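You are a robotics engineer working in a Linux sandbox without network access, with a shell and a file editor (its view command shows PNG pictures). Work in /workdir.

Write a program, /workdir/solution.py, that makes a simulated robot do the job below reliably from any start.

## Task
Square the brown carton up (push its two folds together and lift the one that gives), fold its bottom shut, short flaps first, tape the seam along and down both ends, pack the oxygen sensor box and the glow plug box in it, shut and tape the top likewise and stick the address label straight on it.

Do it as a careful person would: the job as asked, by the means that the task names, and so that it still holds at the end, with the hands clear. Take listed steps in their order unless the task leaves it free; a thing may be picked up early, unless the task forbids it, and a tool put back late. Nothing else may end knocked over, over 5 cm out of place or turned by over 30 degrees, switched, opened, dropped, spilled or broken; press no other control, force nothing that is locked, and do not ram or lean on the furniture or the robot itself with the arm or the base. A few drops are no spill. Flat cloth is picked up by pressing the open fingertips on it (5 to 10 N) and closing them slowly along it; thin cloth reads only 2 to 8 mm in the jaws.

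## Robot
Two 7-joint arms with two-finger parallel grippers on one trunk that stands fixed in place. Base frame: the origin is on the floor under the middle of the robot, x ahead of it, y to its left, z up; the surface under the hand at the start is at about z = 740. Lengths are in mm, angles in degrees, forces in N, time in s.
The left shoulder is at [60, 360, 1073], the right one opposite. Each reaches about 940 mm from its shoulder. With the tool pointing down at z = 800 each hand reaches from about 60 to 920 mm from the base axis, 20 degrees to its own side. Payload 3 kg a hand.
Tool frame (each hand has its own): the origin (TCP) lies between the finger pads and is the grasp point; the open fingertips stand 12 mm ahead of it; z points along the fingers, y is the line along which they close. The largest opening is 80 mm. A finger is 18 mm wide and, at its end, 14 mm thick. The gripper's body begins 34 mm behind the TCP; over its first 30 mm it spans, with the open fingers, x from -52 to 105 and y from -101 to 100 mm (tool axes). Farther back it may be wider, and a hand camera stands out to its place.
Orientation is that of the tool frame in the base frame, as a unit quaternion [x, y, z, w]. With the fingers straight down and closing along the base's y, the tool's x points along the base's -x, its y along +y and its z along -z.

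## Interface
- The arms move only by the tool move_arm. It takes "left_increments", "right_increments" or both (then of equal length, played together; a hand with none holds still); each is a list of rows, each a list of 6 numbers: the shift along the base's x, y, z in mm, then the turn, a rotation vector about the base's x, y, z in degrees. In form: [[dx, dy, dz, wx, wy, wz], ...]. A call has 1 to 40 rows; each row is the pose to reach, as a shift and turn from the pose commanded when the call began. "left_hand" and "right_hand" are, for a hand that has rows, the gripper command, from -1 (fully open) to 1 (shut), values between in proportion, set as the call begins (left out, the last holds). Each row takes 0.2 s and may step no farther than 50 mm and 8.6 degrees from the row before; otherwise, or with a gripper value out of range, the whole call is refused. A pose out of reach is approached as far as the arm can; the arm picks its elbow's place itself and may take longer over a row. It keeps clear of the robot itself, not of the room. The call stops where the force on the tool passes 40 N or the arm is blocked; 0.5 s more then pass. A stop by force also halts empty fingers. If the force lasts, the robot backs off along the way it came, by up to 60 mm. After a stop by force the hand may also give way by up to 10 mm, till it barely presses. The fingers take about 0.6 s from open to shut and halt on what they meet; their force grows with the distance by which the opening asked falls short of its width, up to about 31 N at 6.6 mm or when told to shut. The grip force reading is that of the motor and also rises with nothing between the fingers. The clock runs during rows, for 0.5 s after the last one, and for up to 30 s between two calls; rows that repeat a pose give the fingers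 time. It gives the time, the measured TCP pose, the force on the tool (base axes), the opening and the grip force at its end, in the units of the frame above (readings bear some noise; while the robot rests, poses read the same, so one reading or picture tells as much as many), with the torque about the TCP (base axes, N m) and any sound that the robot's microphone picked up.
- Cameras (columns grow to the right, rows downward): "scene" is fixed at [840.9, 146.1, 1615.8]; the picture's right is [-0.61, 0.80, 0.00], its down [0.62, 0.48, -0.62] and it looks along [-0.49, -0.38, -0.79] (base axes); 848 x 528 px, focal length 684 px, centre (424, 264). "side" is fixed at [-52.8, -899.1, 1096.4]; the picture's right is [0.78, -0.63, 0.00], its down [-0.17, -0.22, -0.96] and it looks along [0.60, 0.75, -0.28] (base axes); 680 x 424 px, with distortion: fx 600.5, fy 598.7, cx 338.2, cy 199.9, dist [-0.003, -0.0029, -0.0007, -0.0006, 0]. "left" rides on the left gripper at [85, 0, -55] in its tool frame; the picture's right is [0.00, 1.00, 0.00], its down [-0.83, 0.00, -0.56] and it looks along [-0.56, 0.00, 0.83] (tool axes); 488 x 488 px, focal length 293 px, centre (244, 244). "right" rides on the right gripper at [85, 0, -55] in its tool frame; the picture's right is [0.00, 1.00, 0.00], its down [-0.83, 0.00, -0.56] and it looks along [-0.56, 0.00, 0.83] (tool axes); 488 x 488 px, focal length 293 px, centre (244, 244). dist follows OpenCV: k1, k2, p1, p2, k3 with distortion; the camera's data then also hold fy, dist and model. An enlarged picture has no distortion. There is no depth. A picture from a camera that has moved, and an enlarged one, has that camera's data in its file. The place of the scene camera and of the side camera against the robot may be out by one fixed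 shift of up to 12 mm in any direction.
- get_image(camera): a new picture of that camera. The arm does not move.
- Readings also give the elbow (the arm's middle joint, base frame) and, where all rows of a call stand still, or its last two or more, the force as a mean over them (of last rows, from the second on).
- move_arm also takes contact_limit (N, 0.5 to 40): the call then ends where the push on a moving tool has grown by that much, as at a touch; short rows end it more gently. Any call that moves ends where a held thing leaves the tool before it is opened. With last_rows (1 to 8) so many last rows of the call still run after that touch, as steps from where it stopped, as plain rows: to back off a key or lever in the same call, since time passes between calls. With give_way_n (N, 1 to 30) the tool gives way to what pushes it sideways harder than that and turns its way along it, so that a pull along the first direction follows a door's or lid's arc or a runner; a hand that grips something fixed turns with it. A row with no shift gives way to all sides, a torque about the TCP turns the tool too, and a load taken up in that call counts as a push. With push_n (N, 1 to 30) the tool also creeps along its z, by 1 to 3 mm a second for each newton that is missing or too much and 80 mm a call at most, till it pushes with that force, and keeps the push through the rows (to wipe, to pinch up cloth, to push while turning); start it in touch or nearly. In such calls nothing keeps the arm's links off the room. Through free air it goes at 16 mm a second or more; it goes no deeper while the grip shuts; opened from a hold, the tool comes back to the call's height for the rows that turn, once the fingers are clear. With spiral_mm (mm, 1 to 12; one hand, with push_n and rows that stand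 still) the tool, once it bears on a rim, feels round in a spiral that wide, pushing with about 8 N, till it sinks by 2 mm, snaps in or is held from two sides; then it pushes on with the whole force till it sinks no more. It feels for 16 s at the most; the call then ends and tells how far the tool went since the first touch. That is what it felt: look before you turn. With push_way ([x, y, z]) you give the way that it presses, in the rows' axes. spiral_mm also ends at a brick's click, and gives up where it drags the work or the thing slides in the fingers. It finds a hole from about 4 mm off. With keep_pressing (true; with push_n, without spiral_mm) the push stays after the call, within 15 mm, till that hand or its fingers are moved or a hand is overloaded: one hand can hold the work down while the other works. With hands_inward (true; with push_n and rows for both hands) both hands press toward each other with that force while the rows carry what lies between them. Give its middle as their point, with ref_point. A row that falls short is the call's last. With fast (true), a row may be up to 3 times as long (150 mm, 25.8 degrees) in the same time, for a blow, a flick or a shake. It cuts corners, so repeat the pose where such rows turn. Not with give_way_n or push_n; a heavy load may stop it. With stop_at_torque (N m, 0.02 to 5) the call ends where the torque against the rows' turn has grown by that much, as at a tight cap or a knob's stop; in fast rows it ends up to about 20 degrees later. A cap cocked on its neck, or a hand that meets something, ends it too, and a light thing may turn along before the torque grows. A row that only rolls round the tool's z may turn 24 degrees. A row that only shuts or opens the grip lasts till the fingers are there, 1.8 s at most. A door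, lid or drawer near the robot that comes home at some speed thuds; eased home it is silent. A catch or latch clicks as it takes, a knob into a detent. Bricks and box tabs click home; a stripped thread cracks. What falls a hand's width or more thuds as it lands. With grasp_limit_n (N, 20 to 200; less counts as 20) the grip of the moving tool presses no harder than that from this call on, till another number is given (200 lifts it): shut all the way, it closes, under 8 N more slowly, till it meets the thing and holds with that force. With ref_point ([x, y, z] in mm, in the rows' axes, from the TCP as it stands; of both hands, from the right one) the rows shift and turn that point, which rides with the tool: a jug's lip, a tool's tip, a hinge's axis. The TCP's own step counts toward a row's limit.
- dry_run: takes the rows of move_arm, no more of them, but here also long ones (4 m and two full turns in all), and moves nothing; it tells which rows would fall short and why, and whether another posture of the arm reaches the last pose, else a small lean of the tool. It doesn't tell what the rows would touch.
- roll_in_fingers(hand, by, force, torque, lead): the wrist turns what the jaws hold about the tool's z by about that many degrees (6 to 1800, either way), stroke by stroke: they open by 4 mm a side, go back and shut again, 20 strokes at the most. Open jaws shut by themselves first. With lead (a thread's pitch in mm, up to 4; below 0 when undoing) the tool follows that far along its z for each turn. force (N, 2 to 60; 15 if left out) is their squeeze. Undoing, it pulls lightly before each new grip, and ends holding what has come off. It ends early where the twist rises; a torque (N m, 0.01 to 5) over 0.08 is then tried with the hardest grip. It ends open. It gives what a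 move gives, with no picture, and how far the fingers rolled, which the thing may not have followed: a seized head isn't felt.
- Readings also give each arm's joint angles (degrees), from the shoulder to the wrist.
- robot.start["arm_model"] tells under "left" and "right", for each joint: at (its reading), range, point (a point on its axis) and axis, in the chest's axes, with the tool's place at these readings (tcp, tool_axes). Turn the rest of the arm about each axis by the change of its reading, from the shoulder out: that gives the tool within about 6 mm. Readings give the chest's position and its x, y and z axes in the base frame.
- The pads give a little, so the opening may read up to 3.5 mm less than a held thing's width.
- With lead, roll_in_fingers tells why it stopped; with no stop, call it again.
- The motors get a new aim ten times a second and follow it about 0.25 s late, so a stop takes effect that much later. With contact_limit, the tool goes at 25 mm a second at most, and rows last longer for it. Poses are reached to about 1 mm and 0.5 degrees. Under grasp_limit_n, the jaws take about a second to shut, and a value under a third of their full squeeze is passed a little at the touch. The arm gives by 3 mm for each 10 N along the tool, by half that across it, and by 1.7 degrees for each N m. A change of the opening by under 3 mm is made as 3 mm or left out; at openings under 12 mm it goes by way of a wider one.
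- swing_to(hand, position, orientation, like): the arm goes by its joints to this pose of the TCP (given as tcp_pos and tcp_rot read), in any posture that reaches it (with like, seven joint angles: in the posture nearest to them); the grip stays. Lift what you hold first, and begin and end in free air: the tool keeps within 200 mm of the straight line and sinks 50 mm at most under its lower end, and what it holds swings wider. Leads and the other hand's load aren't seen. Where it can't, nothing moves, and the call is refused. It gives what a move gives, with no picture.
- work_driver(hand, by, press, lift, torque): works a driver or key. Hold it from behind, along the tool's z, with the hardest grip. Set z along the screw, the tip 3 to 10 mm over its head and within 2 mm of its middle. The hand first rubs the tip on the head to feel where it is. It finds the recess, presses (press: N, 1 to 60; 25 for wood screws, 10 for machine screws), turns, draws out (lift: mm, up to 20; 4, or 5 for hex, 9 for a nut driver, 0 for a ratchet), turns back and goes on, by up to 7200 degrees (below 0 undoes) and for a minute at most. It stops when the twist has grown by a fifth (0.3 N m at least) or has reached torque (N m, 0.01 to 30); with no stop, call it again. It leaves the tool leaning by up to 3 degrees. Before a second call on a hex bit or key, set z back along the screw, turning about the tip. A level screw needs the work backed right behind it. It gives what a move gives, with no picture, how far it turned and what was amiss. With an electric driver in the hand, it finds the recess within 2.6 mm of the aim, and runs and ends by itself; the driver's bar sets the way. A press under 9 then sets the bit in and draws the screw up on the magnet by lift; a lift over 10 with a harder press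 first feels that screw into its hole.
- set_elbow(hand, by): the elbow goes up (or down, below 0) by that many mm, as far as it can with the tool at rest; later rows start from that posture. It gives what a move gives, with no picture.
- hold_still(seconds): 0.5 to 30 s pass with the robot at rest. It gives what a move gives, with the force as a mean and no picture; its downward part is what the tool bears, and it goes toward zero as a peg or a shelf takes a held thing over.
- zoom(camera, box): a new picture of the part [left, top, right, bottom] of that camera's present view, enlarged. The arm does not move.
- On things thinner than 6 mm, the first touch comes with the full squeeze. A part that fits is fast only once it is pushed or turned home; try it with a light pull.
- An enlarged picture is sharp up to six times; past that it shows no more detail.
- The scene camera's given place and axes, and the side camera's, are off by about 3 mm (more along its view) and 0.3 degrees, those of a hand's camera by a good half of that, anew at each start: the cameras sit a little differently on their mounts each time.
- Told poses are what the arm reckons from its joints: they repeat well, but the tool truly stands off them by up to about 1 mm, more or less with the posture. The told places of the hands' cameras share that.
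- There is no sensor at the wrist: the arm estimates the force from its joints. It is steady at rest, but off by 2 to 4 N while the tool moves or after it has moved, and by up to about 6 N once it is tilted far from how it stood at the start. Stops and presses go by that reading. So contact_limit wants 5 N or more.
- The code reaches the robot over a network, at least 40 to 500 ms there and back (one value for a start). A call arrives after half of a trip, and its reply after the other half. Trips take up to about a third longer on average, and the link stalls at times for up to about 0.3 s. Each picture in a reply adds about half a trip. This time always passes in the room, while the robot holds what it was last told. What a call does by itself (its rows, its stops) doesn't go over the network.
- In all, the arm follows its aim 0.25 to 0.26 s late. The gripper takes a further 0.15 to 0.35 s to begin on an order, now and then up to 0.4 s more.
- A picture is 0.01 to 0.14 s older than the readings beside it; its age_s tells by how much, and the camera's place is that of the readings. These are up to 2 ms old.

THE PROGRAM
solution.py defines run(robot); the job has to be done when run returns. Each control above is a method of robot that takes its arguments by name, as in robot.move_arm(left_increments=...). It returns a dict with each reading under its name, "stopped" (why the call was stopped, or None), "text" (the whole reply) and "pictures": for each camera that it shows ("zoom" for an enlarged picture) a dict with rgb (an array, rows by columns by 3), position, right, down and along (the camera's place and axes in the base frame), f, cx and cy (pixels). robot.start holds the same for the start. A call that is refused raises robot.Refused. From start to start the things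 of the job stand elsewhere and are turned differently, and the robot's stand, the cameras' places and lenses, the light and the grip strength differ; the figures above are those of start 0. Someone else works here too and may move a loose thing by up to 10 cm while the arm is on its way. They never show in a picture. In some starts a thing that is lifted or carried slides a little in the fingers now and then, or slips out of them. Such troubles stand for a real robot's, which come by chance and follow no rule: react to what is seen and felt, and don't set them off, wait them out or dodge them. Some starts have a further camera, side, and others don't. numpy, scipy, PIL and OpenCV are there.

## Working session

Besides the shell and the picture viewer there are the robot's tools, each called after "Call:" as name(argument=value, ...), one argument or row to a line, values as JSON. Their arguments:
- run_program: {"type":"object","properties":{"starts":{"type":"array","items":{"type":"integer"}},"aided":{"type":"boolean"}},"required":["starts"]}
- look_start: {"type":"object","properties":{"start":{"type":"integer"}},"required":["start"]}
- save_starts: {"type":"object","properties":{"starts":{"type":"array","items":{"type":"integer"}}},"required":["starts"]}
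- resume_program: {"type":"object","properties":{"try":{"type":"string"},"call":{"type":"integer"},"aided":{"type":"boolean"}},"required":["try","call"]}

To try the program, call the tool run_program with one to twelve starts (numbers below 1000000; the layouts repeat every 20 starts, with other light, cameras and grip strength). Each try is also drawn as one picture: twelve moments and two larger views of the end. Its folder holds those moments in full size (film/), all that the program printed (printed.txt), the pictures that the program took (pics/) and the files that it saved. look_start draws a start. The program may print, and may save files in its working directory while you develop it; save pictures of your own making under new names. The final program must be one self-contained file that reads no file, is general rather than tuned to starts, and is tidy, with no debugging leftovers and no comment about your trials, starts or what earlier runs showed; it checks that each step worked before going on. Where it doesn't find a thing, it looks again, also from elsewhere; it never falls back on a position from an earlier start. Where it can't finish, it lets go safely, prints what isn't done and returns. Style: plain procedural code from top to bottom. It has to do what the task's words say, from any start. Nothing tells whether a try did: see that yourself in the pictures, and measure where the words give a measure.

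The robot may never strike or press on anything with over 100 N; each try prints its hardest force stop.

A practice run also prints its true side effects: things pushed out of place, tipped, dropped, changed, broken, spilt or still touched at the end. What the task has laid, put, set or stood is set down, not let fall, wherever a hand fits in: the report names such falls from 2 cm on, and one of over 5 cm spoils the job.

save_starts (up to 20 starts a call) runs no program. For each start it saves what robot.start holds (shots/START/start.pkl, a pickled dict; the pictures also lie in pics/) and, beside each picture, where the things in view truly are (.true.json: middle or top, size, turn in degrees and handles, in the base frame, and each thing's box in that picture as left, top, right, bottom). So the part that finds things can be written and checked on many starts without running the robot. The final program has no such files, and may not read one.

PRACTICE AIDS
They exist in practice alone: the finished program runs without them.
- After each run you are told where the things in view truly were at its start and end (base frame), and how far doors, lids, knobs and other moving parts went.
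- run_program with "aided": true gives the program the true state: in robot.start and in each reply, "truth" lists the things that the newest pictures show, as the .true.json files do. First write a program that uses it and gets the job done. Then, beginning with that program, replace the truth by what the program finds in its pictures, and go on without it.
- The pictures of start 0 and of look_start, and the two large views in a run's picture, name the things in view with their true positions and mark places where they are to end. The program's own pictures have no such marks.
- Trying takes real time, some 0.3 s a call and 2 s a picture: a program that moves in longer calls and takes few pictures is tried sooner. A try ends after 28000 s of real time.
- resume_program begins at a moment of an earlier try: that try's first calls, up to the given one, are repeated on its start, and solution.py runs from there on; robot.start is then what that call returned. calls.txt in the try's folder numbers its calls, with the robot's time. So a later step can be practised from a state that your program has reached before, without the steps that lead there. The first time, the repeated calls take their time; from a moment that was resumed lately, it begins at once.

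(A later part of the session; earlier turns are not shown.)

```bash
cd /workdir && wc -l src/*.py && cat src/1_core.py
```

```text
  161 src/1_core.py
  223 src/2_arms.py
  257 src/3_strokes.py
  328 src/4_vision.py
  312 src/5_steps.py
 1281 total
"""Erect, tape, pack, shut and label a carton with two arms.

Poses are 4 x 4 matrices in the base frame (mm). Each two-handed stroke is laid out in the
carton's own frame; a model of the arms then picks the place on the table where it fits.
"""
import itertools

import cv2
import numpy as np
from scipy.optimize import minimize
from scipy.spatial.transform import Rotation

X, Y, Z = np.eye(3)
HANDS = ('left', 'right')
SIDE = {'left': 1, 'right': -1}
TABLE = 740.0
GIVE = 0.28       # mm by which an arm yields to each newton

bot = {}      # the robot, its last reply, the poses commanded and the sounds heard
world = {}    # where things were last seen


class Trouble(Exception):
    """A step did not go as it should."""


# ------------------------------------------------------------------ geometry
def sin(degrees):
    return np.sin(np.radians(degrees))


def cos(degrees):
    return np.cos(np.radians(degrees))


def unit(v):
    return np.asarray(v, float) / np.linalg.norm(v)


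def shift(v):
    T = np.eye(4)
    T[:3, 3] = v
    return T


def turn(axis, degrees):
    T = np.eye(4)
    T[:3, :3] = Rotation.from_rotvec(np.radians(degrees) * np.asarray(axis, float)).as_matrix()
    return T


def place(x, y, azimuth, height=0.0):
    return shift((x, y, TABLE + height)) @ turn(Z, azimuth)


def tool(at, fingers, camera):
    """The tool pose at a point, with the fingers one way and the camera's side toward another."""
    T = shift(at)
    T[:3, 2] = unit(fingers)
    T[:3, 1] = unit(np.cross(fingers, camera))
    T[:3, 0] = np.cross(T[:3, 1], T[:3, 2])
    return T


def raised(T, by):
    return shift(Z * by) @ T


def azimuth(T):
    return np.degrees(np.arctan2(T[..., 1, 0], T[..., 0, 0]))


def apply(T, points):
    return points @ np.swapaxes(T[..., :3, :3], -1, -2) + T[..., None, :3, 3]


def twist(a, b):
    """The turn from pose a to pose b, as a rotation vector in degrees."""
    return np.degrees(Rotation.from_matrix(b[..., :3, :3] @ np.swapaxes(a[..., :3, :3], -1, -2)).as_rotvec())


def blend(a, b, part):
    T = np.array(a)
    T[..., :3, :3] = Rotation.from_rotvec(np.radians(twist(a, b)) * part).as_matrix() @ a[..., :3, :3]
    T[..., :3, 3] += (b[..., :3, 3] - a[..., :3, 3]) * part
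    return T


def filled(path, step, swivel):
    """The path with poses put in between; each of its entries is a stack of poses."""
    rows = [path[0]]
    for a, b in zip(path, path[1:]):
        way = np.linalg.norm(b[..., :3, 3] - a[..., :3, 3], axis=-1).max()
        count = int(np.ceil(max(1, way / step, np.linalg.norm(twist(a, b), axis=-1).max() / swivel)))
        rows += [blend(a, b, k / count) for k in range(1, count + 1)]
    return rows


# ------------------------------------------------------------------ moving
def call(control, **arguments):
    reply = getattr(bot['robot'], control)(**arguments)
    if 'left_tcp_pos' in reply:
        bot['reply'] = reply
    for line in reply.get('text', '').splitlines():
        if line.startswith('heard:'):
            bot['heard'] += line[6:].replace(',', ' ').split()
    return reply


def reading(hand, name):
    return np.array(bot['reply'][hand + '_' + name], float)


def measured(hand):
    T = shift(reading(hand, 'tcp_pos'))
    T[:3, :3] = Rotation.from_quat(reading(hand, 'tcp_rot')).as_matrix()
    return T


def move(paths, speed=50.0, swivel=25.0, opening=None, **options):
    """Take the hands through their poses together, at no more than speed mm/s and swivel degrees/s."""
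    hands = list(paths)
    keys = np.stack([[bot[h], *np.reshape(paths[h], (-1, 4, 4))] for h in hands], axis=1)
    rows = filled(keys, speed / 5, swivel / 5)[1:]
    size = min(40, int(850 / swivel))
    for first in range(0, len(rows), size):
        part = np.array(rows[first:first + size])
        for i, h in enumerate(hands):
            options[h + '_increments'] = np.hstack([part[:, i, :3, 3] - bot[h][:3, 3], twist(bot[h], part[:, i])]).round(3).tolist()
            if opening is not None:
                options[h + '_hand'] = 1 - opening / 40
        reply = call('move_arm', **options)
        short = 'out of reach' in reply['text']
        for i, h in enumerate(hands):
            bot[h] = measured(h) if reply['stopped'] or short or 'push_n' in options else part[-1, i]
            if 'push_n' in options and not reply['stopped']:
                bot[h][:3, 3] += np.array(options.get('push_way', bot[h][:3, 2])) * options['push_n'] * GIVE
        if reply['stopped'] and 'as much as was asked' in reply['stopped']:
            return True
        if reply['stopped'] or short:
            raise Trouble(reply['stopped'] or 'a pose was out of reach')
    return False


def stroke(frame, paths, rows=slice(None), **options):
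    """Play some of the poses of a stroke that is laid out in a frame."""
    return move({h: frame @ np.array(p)[rows] for h, p in paths.items()}, **options)


def feel_way(frame, paths, rows, limit=12, **options):
    """Play poses where nothing should be in the way."""
    if stroke(frame, paths, rows, contact_limit=limit, **options):
        raise Trouble('a hand met something in its way')


def nudge(hands, way, **options):
    return move({h: shift(way) @ bot[h] for h in hands}, **options)


def jaws(hands, opening, **options):
    move({h: [bot[h]] * 4 for h in hands}, opening=opening, **options)
```

```bash
cd /workdir && cat src/2_arms.py
```

```text
# ------------------------------------------------------------------ a model of the arms
# Balls (x, y, z, radius) that cover a hand in its tool frame; the first four are its fingers.
HAND = np.array([(0, y, z, r) for y, z, r in ((-27, 2, 10), (27, 2, 10), (-33, -20, 12), (33, -20, 12))]
                + [(0, y, -52, 18) for y in range(-84, 85, 24)] + [(0, y, -76, 25) for y in range(-76, 77, 38)]
                + [(-39, 0, -60, 15), (-39, 0, -72, 15), (100, 0, -67, 19), (65, 0, -80, 14), (0, 0, -135, 48),
                   (15, 68, -132, 27), (15, -68, -132, 27), (0, 0, -195, 52), (0, 0, -235, 54)], float)
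NO_LOAD = np.zeros((0, 4))
USUAL_JOINTS = np.array([0, 0, 0, 120, 0, 60, -45.0])
REST = np.array([-20, -20, 0, 120, 0, 80, -20.0])


def load_arms(start):
    chest, axes = np.array(start['chest position']), np.array(start['chest axes']).T
    for h in HANDS:
        model = start['arm_model'][h]
        axis = np.array([unit(axes @ a) for a in model['axis']])
        tip = shift(chest + axes @ model['tcp'])
        tip[:3, :3] = Rotation.from_matrix(axes @ np.array(model['tool_axes']).T).as_matrix()
        bot[h, 'arm'] = dict(at=np.array(model['at']), range=np.array(model['range']).T, axis=axis, tip=tip,
                             point=np.array(model['point']) @ axes.T + chest, cross=np.array([np.cross(np.eye(3), a) for a in axis]))


def forward(hand, joints):
    """Tool poses, joint points and joint axes for rows of joint angles."""
    arm = bot[hand, 'arm']
    angle = (joints - arm['at'])[..., None, None]
    turns = np.eye(3) + sin(angle) * arm['cross'] + (1 - cos(angle)) * (arm['cross'] @ arm['cross'])
    T = np.tile(np.eye(4), (len(joints), 1, 1))
    points, axes = np.zeros((2, len(joints), 7, 3))
    for i in range(7):
        points[:, i], axes[:, i] = T[:, :3, :3] @ arm['point'][i] + T[:, :3, 3], T[:, :3, :3] @ arm['axis'][i]
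        T[:, :3, :3] = T[:, :3, :3] @ turns[:, i]
        T[:, :3, 3] = points[:, i] - T[:, :3, :3] @ arm['point'][i]
    return T @ arm['tip'], points, axes


def inverse(hand, joints, goals, rounds):
    """The least joint motion toward the goals, and by how many mm they are still missed."""
    low, high = bot[hand, 'arm']['range']
    for i in range(rounds + 1):
        T, points, axes = forward(hand, joints)
        M = goals[:, :3, :3] @ np.swapaxes(T[:, :3, :3], 1, 2)
        spin = (M - np.swapaxes(M, 1, 2))[:, [2, 0, 1], [1, 2, 0]] / 2
        size = np.linalg.norm(spin, axis=1) + 1e-9
        spin *= (np.arctan2(size, (np.trace(M, axis1=1, axis2=2) - 1) / 2) / size)[:, None]
        error = np.hstack([(goals[:, :3, 3] - T[:, :3, 3]) / 1000, spin])
        if i == rounds:
            return joints, np.linalg.norm(error * [1000, 1000, 1000, 200, 200, 200], axis=1)
        J = np.concatenate([np.cross(axes, T[:, None, :3, 3] - points) / 1000, axes], axis=2)
        for _ in range(2):
            change = np.degrees(J @ np.linalg.solve(np.swapaxes(J, 1, 2) @ J + 1e-5 * np.eye(6), error[..., None]))[..., 0]
            J = J * ~((joints <= low) & (change < 0) | (joints >= high) & (change > 0))[..., None]
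        change *= np.minimum(1, 30 / (np.abs(change).max(axis=1, keepdims=True) + 1e-9))
        joints = np.clip(joints + change, low, high)


def balls(hand, joints, load=NO_LOAD):
    """Balls that cover hand, load and arm (the six last are its fixed stand), for joint angles of any shape."""
    T, P, A = forward(hand, joints.reshape(-1, 7))
    ahead = A[:, 4] * np.sign(np.sum(A[:, 4] * (P[:, 4] - P[:, 3]), axis=1, keepdims=True))
    links = [(P[:, 4] - ahead * d - A[:, 5] * s * SIDE[hand], r) for d, s, r in
             ((0, 0, 58), (0, 70, 58), (65, 90, 34), (120, 82, 32), (175, 50, 48), (230, 0, 60), (310, 0, 60))]
    links += [(P[:, 3] + A[:, 3] * s, 62) for s in (-55, 55)] + [(P[:, 0] + (P[:, 2] - P[:, 0]) * t, 62) for t in (0.85, 0.6)]
    links += [(P[:, 0] + (P[:, 2] - P[:, 0]) * 0.35, 62)] + [(P[:, 1] + A[:, 1] * s, 62) for s in (-70, 70)]
    links += [(P[:, 0] - Z * d, 75) for d in (0, 100, 200)]
    held = np.vstack([HAND, load])
    middles = np.concatenate([apply(T, held[:, :3]), np.stack([c for c, r in links], axis=1)], axis=1)
    radii = np.r_[held[:, 3], [r for c, r in links]]
    return middles.reshape(*joints.shape[:-1], -1, 3), radii


def gap(a, b):
    """The least distance between two sets of balls."""
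    square = (a[0] ** 2).sum(-1)[..., :, None] + (b[0] ** 2).sum(-1)[..., None, :] - 2 * a[0] @ np.swapaxes(b[0], -1, -2)
    return (np.sqrt(np.maximum(square, 0)) - a[1][:, None] - b[1]).min(axis=(-1, -2))


def clearance(middles, radii, ignore=()):
    """The least distance of balls from the things that stand on the table."""
    least = np.full(middles.shape[:-2], 1000.0)
    for name, blocks in world['blocks'].items():
        for T, half in blocks if name not in ignore else ():
            out = np.abs((middles - T[:3, 3]) @ T[:3, :3]) - half
            distance = np.linalg.norm(np.maximum(out, 0), axis=-1) + np.minimum(out.max(axis=-1), 0)
            least = np.minimum(least, (distance - radii).min(axis=-1))
    return least


def lack(have, want):
    """A cost that is nil where there is as much room as wanted, and 10 where there is none."""
    return 10 * (np.maximum(want - have, 0) / want) ** 2


def other(hand):
    return HANDS[1 - HANDS.index(hand)]


def arm_now(hand):
    return balls(hand, reading(hand, 'joint angles'), bot[hand, 'load'])


def follow(hand, rows, seeds, ignore=('carton',), load=NO_LOAD, beside=None):
    """For each column of rows of tool poses: the cost of the best posture that follows it, and its joint angles."""
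    count = rows.shape[1]
    spread = np.random.default_rng(0).uniform(-1, 1, (seeds, 7)) * [50, 20, 50, 20, 110, 30, 0]
    spread[:2] = 0
    spread[:, 6] = np.resize([-75, 75], seeds)
    joints = np.tile(USUAL_JOINTS + spread, (count, 1))
    joints[:, 0] += np.repeat(np.degrees(np.arctan2(360 - rows[0, :, 1, 3] * SIDE[hand], rows[0, :, 0, 3])), seeds)
    goals = np.repeat(rows, seeds, axis=1)
    joints, miss = inverse(hand, joints, goals[0], 18)
    track = [joints]
    for goal in goals[1:]:
        joints, missed = inverse(hand, joints, goal, 3)
        miss = np.maximum(miss, missed)
        track.append(joints)
    track = np.array(track)
    low, high = bot[hand, 'arm']['range']
    cost = 10 * np.maximum(miss - 1, 0) + lack(np.minimum(track - low, high - track).min(axis=(0, 2)), 10)
    cost += np.maximum(np.abs(np.diff(track, axis=0, prepend=track[:1])).max(axis=(0, 2)) - 25, 0) / 2
    cost += np.abs(track[..., [0, 2]]).max(axis=(0, 2)) / 100
    alive = np.flatnonzero(cost < 100)
    if len(alive):
        stand, rooms = arm_now(other(hand)), []
        for i, joints in enumerate(track[:, alive]):
            middles, radii = balls(hand, joints, load)
            moving, height = (middles[:, :-6], radii[:-6]), middles[..., 2] - radii - TABLE
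            rooms.append([lack(clearance(*moving, ignore), 15), lack(height[:, 4:len(HAND)].min(axis=1), 15),
                          lack(height[:, -17:-8].min(axis=1), 50), lack(gap(moving, (stand[0][-6:], stand[1][-6:])), 30),
                          lack(gap((middles[:, :-15], radii[:-15]), (middles[:, -6:], radii[-6:])), 30)])
            if beside is not None:
                rooms[-1].append(lack(gap(moving, (beside[0][i, alive // seeds], beside[1])) + 5, 20))
        cost[alive] += np.max(rooms, axis=0).sum(axis=0)
    best = np.arange(count) * seeds + cost.reshape(count, seeds).argmin(axis=1)
    return cost[best], track[:, best]


def rehearse(paths, seeds=4, loads={}, **options):
    """The cost of playing paths together, and the joint angles. A path's entries are poses or stacks of alternatives."""
    hands = list(paths)
    keys = np.concatenate([np.reshape(paths[h], (len(paths[h]), -1, 4, 4)) for h in hands], axis=1)
    rows = np.split(np.array(filled(keys, 70, 16)), len(hands), axis=1)
    total, tracks, beside = 0, {}, None
    for h, own in zip(hands, rows):
        cost, tracks[h] = follow(h, own, seeds, load=loads.get(h, NO_LOAD), beside=beside, **options)
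        total = total + cost
        beside = balls(h, tracks[h], loads.get(h, NO_LOAD))
    return total, tracks


def at(frames, paths):
    """A stroke put into each of several frames."""
    return {h: np.asarray(frames) @ np.array(p)[:, None] for h, p in paths.items()}


def easiest(options, lay_out, **how):
    """The one of several options whose stroke the arms play most easily."""
    strokes = [lay_out(option) for option in options]
    cost = rehearse({h: np.stack([s[h] for s in strokes], axis=1) for h in strokes[0]}, **how)[0]
    return options[int(cost.argmin())]


# ------------------------------------------------------------------ going from one stroke to the next
def swing(hand, joints):
    T = forward(hand, joints[None])[0][0]
    reply = call('swing_to', hand=hand, position=T[:3, 3].tolist(), like=joints.tolist(),
                 orientation=Rotation.from_matrix(T[:3, :3]).as_quat().tolist())
    bot[hand] = measured(hand)
    if reply['stopped']:
        raise Trouble(reply['stopped'])


def room_on_way(legs):
    """The least room that swings by the joints, one after the other, leave to the things and the other arm."""
    now = {h: reading(h, 'joint angles') for h in HANDS}
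    least = []
    for hand, joints in legs:
        middles, radii = balls(hand, np.linspace(now[hand], joints, 20), bot[hand, 'load'])
        moving = middles[:, :-6], radii[:-6]
        room = np.minimum(clearance(*moving), gap(moving, balls(other(hand), now[other(hand)], bot[other(hand), 'load'])) + 20)
        least.append(np.minimum(room, (moving[0][..., 2] - moving[1]).min(axis=1) - TABLE)[1:].min())
        now[hand] = joints
    return min(least)


def travel(goals):
    """Swing the arms to postures, directly where there is room, else by way of their rest."""
    direct = [[(h, goals[h]) for h in order] for order in itertools.permutations(goals)]
    detours = [[(h, REST) for h in first] + legs
               for first in (['left'], ['right'], HANDS, HANDS[::-1]) for legs in direct]
    routes = [legs for legs in direct + detours if all(h in goals or not bot[h, 'busy'] for h, joints in legs)]
    refusal = None
    for attempt in range(4):
        legs = routes.pop(int(np.argmax([min(room_on_way(legs), 35) for legs in routes])))
        try:
            for hand, joints in legs:
                if np.abs(joints - reading(hand, 'joint angles')).max() > 1:
                    swing(hand, joints)
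            return
        except bot['robot'].Refused as error:
            refusal = error
            if not routes:
                break
    raise Trouble('no way for the arm: %s' % refusal)


def rest(*hands):
    travel({h: REST for h in hands})


def take_up(frame, paths, **how):
    """Bring the hands to the start of a stroke, in postures that can play all of it."""
    cost, tracks = rehearse(at([frame], paths), seeds=40, **how)
    if cost[0] > 60:
        raise Trouble('the arms have no room for this')
    goals = {h: track[0, 0] for h, track in tracks.items()}
    for h in HANDS:
        if h not in goals and not bot[h, 'busy'] and gap(balls(other(h), tracks[other(h)]), arm_now(h)).min() < 60:
            goals[h] = REST
    travel(goals)
    stroke(frame, paths, slice(1), speed=100)
```

```bash
cd /workdir && cat src/3_strokes.py
```

```text
# ------------------------------------------------------------------ the carton and the strokes that work it
# The carton's frame lies in the middle of its walls, x along the seam and z toward the end that is worked on.
BOARD = 3.5
LENGTH, WIDTH, FLAP = 240.0, 170.0, 86.0
HALF = np.array([LENGTH / 2 + BOARD, WIDTH / 2 + BOARD, 52.3])     # outside, when shut
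SHORT_HINGE = np.array([(LENGTH + BOARD) / 2, 0, 46.0])
LONG_HINGE = np.array([0, (WIDTH + BOARD) / 2, 50.0])
RIM = 137.0                                                       # the height of open flaps
OPEN = np.array([HALF[0], HALF[1], RIM])
TIP, PAD = 12.0, 14.0                                             # a finger's reach past the TCP and its thickness

# The tape gun's frame lies in the middle of its outline, x toward the nose and z along the roll's axle.
ROLLER, ROLLER_RADIUS = np.array([141.5, -50.5, 0]), 12.0
ROLL, ROLL_RADIUS = np.array([36.0, 9.0, 0]), 53.5
GUN_HALF_HEIGHT = 29.0
GUN = np.array([(x, -16.5, 0, 16) for x in range(-140, -20, 25)] + [(105, -35, -10, 24), (141.5, -50.5, 14, 13), (141.5, -50.5, -14, 13)]
               + [(36 + 26 * cos(a), 9 + 26 * sin(a), 0, 33) for a in range(0, 360, 60)], float)
GUN_GRIP = shift((-39, -16.5, 2)) @ turn(Y, -26) @ tool((0, 0, 0), -Z, X)      # the hand leans toward the end of the handle
GUN_LOAD = np.column_stack([apply(np.linalg.inv(GUN_GRIP), GUN[:, :3]), GUN[:, 3]])

LABEL_LENGTH, LABEL_WIDTH, FEEDER_HEIGHT = 114.0, 76.0, 75.0


def corners(low, high):
    return np.array(list(itertools.product(*zip(low, high))), float)


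def paired(rows):
    """Paths for both hands from rows of (left, right) poses."""
    return dict(zip(HANDS, map(list, zip(*rows))))


def flat_press():
    """Fingertips down on the flat carton. A lying carton's frame is under the wall that stays down, x toward the left fold."""
    return {h: [tool((115 * SIDE[h] - WIDTH / 2, 0, z + TIP), -Z, X * SIDE[h]) for z in (200, 60, 16)] for h in HANDS}


def drift(angle):
    """How far the carton is pushed to the right as it opens, which keeps its left wall off the left hand."""
    return np.interp(angle, [15, 55, 90], [0, 30, 100])


def fold_poses(angle, squeeze):
    """Fingers at the two folds of a carton opened by an angle.

    The left wall rises against the back of the left hand; at last the right hand leans over till its back lies on the top."""
    fold = LENGTH / 2 - drift(angle)
    left = turn(Y, np.interp(angle, [60, 100], [0, 18])) @ tool((0, 0, TIP), -Z, X)
    left = raised(left, 2 - apply(left, np.array([[9, 0, TIP]]))[0, 2])
    back = apply(left, np.array([(-9, 0, TIP), (-52, 0, -46), (-52, 0, -81)]))
    wall = (np.maximum(back[:, 2] - BOARD, 0) * -cos(angle) + BOARD) / sin(angle)
    reach = max(BOARD * sin(angle) - back[0, 0], *(wall - back[:, 0])[1:])
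    lean = np.interp(angle, [25, 70, 100], [0, 30, 48])
    out, down = np.array([-cos(lean), 0, sin(lean)]), np.array([-sin(lean), 0, -cos(lean)])
    corner = np.array([fold - LENGTH - WIDTH * cos(angle), 0, BOARD + WIDTH * sin(angle)])
    skin = BOARD * max(sin(angle - lean), sin(lean)) - squeeze
    return shift(X * (fold + reach - squeeze)) @ left, tool(corner + down * (7.4 - TIP) + out * (skin + 9), down, out)


def squaring(angle=2, squeeze=10.0):
    """Down beside the folds, squeeze, and lift the right fold until the walls stand."""
    angles = [angle] + [a for a in (5, 8, 14, *range(20, 101, 10)) if a > angle + 2]
    rows = [[raised(T, z) for T in fold_poses(angle, -7)] for z in (200, 70, 0)]
    return paired(rows + [fold_poses(a, np.interp(a, [8, 20, 40], [squeeze, 3, 0.7])) for a in angles])


def overbending():
    """Board springs back, so the walls are pushed on well past square and eased back."""
    there = [fold_poses(a, 0.7)[1] for a in (100, 109, 118, 127, 136)]
    back = [shift(X * (drift(a) - drift(90))) @ fold_poses(a, -2.5)[1] for a in (130, 120, 110, 100, 90, 80)]
    return {'right': there + back + [shift(way) @ back[-1] for way in ((-30, 0, 50), (-50, 0, 150))]}


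def trimming(angle):
    """Fingertips on the top of the lying carton draw it over the wall below."""
    top = WIDTH + 2 * BOARD + TIP
    return {'right': [tool((x, 0, top + up), -Z, -X) for x, up in ((-40, 120), (-40, 25), (-40, -1.5), (WIDTH * cos(angle) - 40, -1.5),
                                                                   (WIDTH * cos(angle) - 40, 25), (-40, 120))]}


def tips_on_walls(axis, spot, camera, clear):
    """Flat fingertips on two opposite walls, or that far clear of them."""
    return [tool(spot + axis * side * (HALF @ axis + TIP + clear), -axis * side, camera) for side in (1, -1)]


def carried(start, end, lift, outline, count=6):
    """Frames from start to end that keep the lowest corner of the outline just over the table."""
    frames = [blend(start, end, part) for part in np.linspace(0, 1, count)]
    floor = apply(start, outline)[:, 2].min()
    return [raised(T, floor + lift - apply(T, outline)[:, 2].min()) for T in frames] + [end]


def rolling(start, end, axis, spot, camera, outline):
    """Squeeze two walls between the fingertips, roll the carton from start to end in the air and let go."""
    def hold(frame, clear, up=0):
        return [raised(frame @ T, up) for T in tips_on_walls(axis, spot, camera, clear)]
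    rows = [hold(start, 35, 200), hold(start, 20), hold(start, 4), hold(start, -3.5)]
    rows += [hold(frame, -3.5) for frame in carried(start, end, 12, outline)]
    return paired(rows + [hold(end, 8), hold(end, 15, 70), hold(end, 40, 220)])


def standing_up(start, end):
    """From lying on a long wall to standing bottom up."""
    lying = start @ shift(Z * HALF[1]) @ turn(X, -90)
    return rolling(lying, end @ shift(Z * RIM), X, np.array([0, -55, 10]), Z - Y, corners(-OPEN, OPEN))


def on_end(frame):
    return frame @ shift(Z * HALF[0]) @ turn(Y, 90)


def turning_on_end(start, end):
    """From standing bottom up to standing on a short wall, the open top toward the robot."""
    return rolling(start @ shift(Z * RIM), on_end(end), Y, np.array([-45, 0, 0]), Z - X, corners(-OPEN, HALF))


def carrying(start, end, flap, offset, spread, skew=0.0):
    """Pinch the two long flaps, carry the carton from start to end, squaring it on the way, and bend the flaps outward."""
    def hold(frame, up=0, out=0, along=offset, askew=0.0):
        return [frame @ tool((s * (along + flap * LONG_HINGE[1] * sin(askew)), flap * s * (LONG_HINGE[1] + out), RIM - 14 + up), -Z, X * s * offset)
                for s in (1, -1)]
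    rows = [hold(start, up, askew=skew) for up in (120, 45, 0, 10)] + [hold(blend(start, end, 0.5), 10), hold(end, 10), hold(end)]
    if spread:
        return paired(rows + [hold(end, 0, 34), hold(end, 0, 34, 0), hold(end, -2, 85, 0), hold(end, 0, 45, 0), hold(end, 120, 45, 0)])
    return paired(rows + [hold(end, 120)])


def pinching(height, spread=False):
    return carrying(shift(Z * height), shift(Z * height), 1, 80, spread)


def flap_point(hinge, outward, angle, radius):
    """A point on the outer face of a flap that is folded in by an angle."""
    return hinge + (Z * cos(angle) - outward * sin(angle)) * radius + (outward * cos(angle) + Z * sin(angle)) * BOARD / 2


def short_flap_folding(camera):
    """One finger of each open hand takes a short flap far past flat, so that it springs back to flat."""
    def poses(angle, radius, up=0):
        reach = 40 + (PAD if angle <= 90 else 0)
        return [tool(flap_point(SHORT_HINGE * (s, 1, 1), X * s, angle, radius) + (reach * s, -33 * camera, TIP + up), -Z, Y * camera)
                for s in (1, -1)]
    rows = [poses(-14, 62, 140), poses(-14, 62, 45)] + [poses(a, 62) for a in (-14, 0, 15, 30, 45, 60, 75, 90)]
    rows += [poses(a, r) for a, r in ((105, 46), (120, 42), (135, 39), (150, 38), (177, 38), (140, 40), (115, 40), (91, 40))]
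    return paired(rows + [poses(91, 40, 40), poses(91, 40, 200)])


def long_flap_folding():
    def poses(angle, up=0):
        lean = np.interp(angle, [0, 90], [8, 25])
        both = []
        for s in (1, -1):
            T = tool((0, 0, 0), -Z * cos(lean) - Y * s * sin(lean), Y * s)
            face = Y * s * cos(angle) + Z * sin(angle)
            edges = apply(T, np.array([(-9, 0, TIP), (9, 0, TIP)]))
            point = flap_point(LONG_HINGE * (1, s, 1), Y * s, angle, 56) + (25 * s, 0, up)
            both.append(shift(point - edges[0] + face * max(0, (edges[0] - edges[1]) @ face)) @ T)
        return both
    rows = [poses(-32, 140), poses(-32, 55)] + [poses(a) for a in (-32, -15, 0, 15, 30, 45, 60, 75, 95, 70, 50, 30)]
    return paired(rows + [poses(10, 130)])


def dialling(angles, by):
    """The open fingers go into the slot between the half shut long flaps and turn the carton like a screw."""
    edges = [flap_point(LONG_HINGE * (1, s, 1), Y * s, a, FLAP) for s, a in zip((1, -1), angles)]
    play = np.degrees(np.arcsin(np.clip((edges[0][1] - edges[1][1] - 2 * BOARD) / 110, 0, 0.8))) - 9.5
    low = np.array([0, (edges[0][1] + edges[1][1]) / 2, min(edges[0][2], edges[1][2]) - 18 + TIP])
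    return [turn(Z, a) @ shift(low + Z * up) @ turn(Z, np.sign(by) * more) for a, more, up in
            ((0, 0, 130), (0, 0, 40), (0, 0, 0), (0, play, 0), (by / 2, play, 0), (by, play, 0), (by, 0, 0), (by, 0, 130))]


def gun_at(x, height, lean):
    """The hand that holds the gun with its roller over the seam at x, the handle leaning the way it goes, toward -x."""
    return shift((x, 0, HALF[2] + height)) @ tool((0, 0, 0), -Y, X * sin(lean) - Z * cos(lean)) @ shift(-ROLLER) @ GUN_GRIP


def holding(x, height, y=0.0, camera=180.0):
    """The fingertips on both long flaps."""
    return tool((x, y, HALF[2] + TIP + height), -Z, (cos(camera), sin(camera), 0))


def taping():
    """The legs of laying the tape up one end, along the seam and down the other, as (left hand's keys, gun's keys).

    The left hand holds the carton ahead of the gun, makes way for it and then holds behind it."""
    return {'start': ([(-100, 110)], [(175, 90, -45)]),
            'astride': ([(-100, 25)], []),
            'hold': ([(-100, -4.5)], []),
            'to wall': ([], [(175, 30, -45), (146, -52, -45)]),
            'on wall': ([], [(133, -52, -45)]),
            'up': ([], [(133, -3, -45), (134, 8, -42), (129, 15, -32), (123, 17, -21), (117, 17, -10)]),
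            'on top': ([], [(117, 10, -10)]),
            'first half': ([], [(30, 10, -10)]),
            'make way': ([(-100, 40), (-400, 170, 80, 135), (-400, 230, 80, 90)], []),
            'second half': ([], [(-120, 10, -10)]),
            'lean over': ([], [(-123, 17, -10), (-126, 18, 8), (-129, 18, 26), (-132, 17, 44), (-138, 13, 62), (-146, -6, 62)]),
            'come back': ([(-200, 210, 70, 90), (-20, 150, 0, 90), (-20, 20, 0, 90)], []),
            'hold again': ([(-20, -4.5, 0, 90)], []),
            'on far wall': ([], [(-133, -6, 62)]),
            'down': ([], [(-133, -52, 62)]),
            'cut': ([], [(-195, -40, 62)]),
            'leave': ([(-20, 130, 0, 90)], [(-195, 0, 62)])}


def taping_paths():
    rows = [[None, None]]
    for holds, guns in taping().values():
        for hold, gun in itertools.zip_longest(holds, guns):
            rows.append([holding(*hold) if hold else rows[-1][0], gun_at(*gun) if gun else rows[-1][1]])
    return dict(reversed(paired(rows[1:]).items()))


def righting(lean):
    """The left hand pinches the upper flap of the carton that stands on a short wall, and tips it onto its bottom."""
    start, end = on_end(np.eye(4)), shift((50, 0, HALF[2])) @ turn(Y, 180)
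    grip = tool((-SHORT_HINGE[0], 0, -124), Z * cos(lean) - Y * sin(lean), Y)
    off = [grip @ shift((0, 0, -back)) for back in (40, 90)]
    tipping = [T @ grip for T in carried(start, end, 0, corners(-OPEN, HALF), 10)[:-1]]
    return {'left': [raised(start @ off[1], 40), start @ off[0]] + tipping + [end @ off[0], raised(end @ off[1], 60)]}


def picking(grip, hand):
    return {hand: [raised(grip, z) for z in (210, 70, 0)]}


def box_grip(size, off_middle):
    """The tool pose on a box, in a frame under its middle with x along it; the camera is toward +x."""
    return tool((-off_middle, 0, size[2] - 9), -Z, X)


def packing(size, floor, camera):
    """A box goes in across the seam; the hand with its camera only just fits between the long walls."""
    return picking(tool((0, -33 * camera, floor + size[2] - 9), -Z, Y * camera), 'left')


def pitched(point, pitch):
    return tool(point, X * cos(pitch) - Z * sin(pitch), Y)


def peeling():
    """Taking the label by the end that sticks out, in a frame at that end with x along it."""
    points = (-50, 0, 160), (-32, 0, 40), (-30, 0, 0), (2, 0, 0), (8, 0, 20), (0, 0, 45), (-30, 0, 110), (-40, 0, 170)
    return {'left': [pitched(p, 47) for p in points]}


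def labelling():
    """The free end goes down first, then the middle; the right hand holds the carton while the fingers peel off."""
    def back(pitch):
        return Z * sin(pitch) - X * cos(pitch)
    far = np.array([LABEL_LENGTH / 2, HALF[1] / 2, HALF[2]])
    rows = [pitched(far + back(rest) * 76 + back(pitch) * 33 + Z * up, pitch) for pitch, rest, up in
            ((47, 57, 120), (47, 57, 25), (47, 50, -1), (50, 35, -1), (55, 20, -1), (62, 0, 1))]
    rows += [shift(way) @ rows[-1] for way in ((-12, 0, -6), (-45, 0, -6), (-55, 0, 110))]
    steady = [tool((95, -62, HALF[2] + TIP + up), -Z, -Y) for up in [130, 20] + [-2] * 6 + [130]]
    return {'left': rows, 'right': steady}
```

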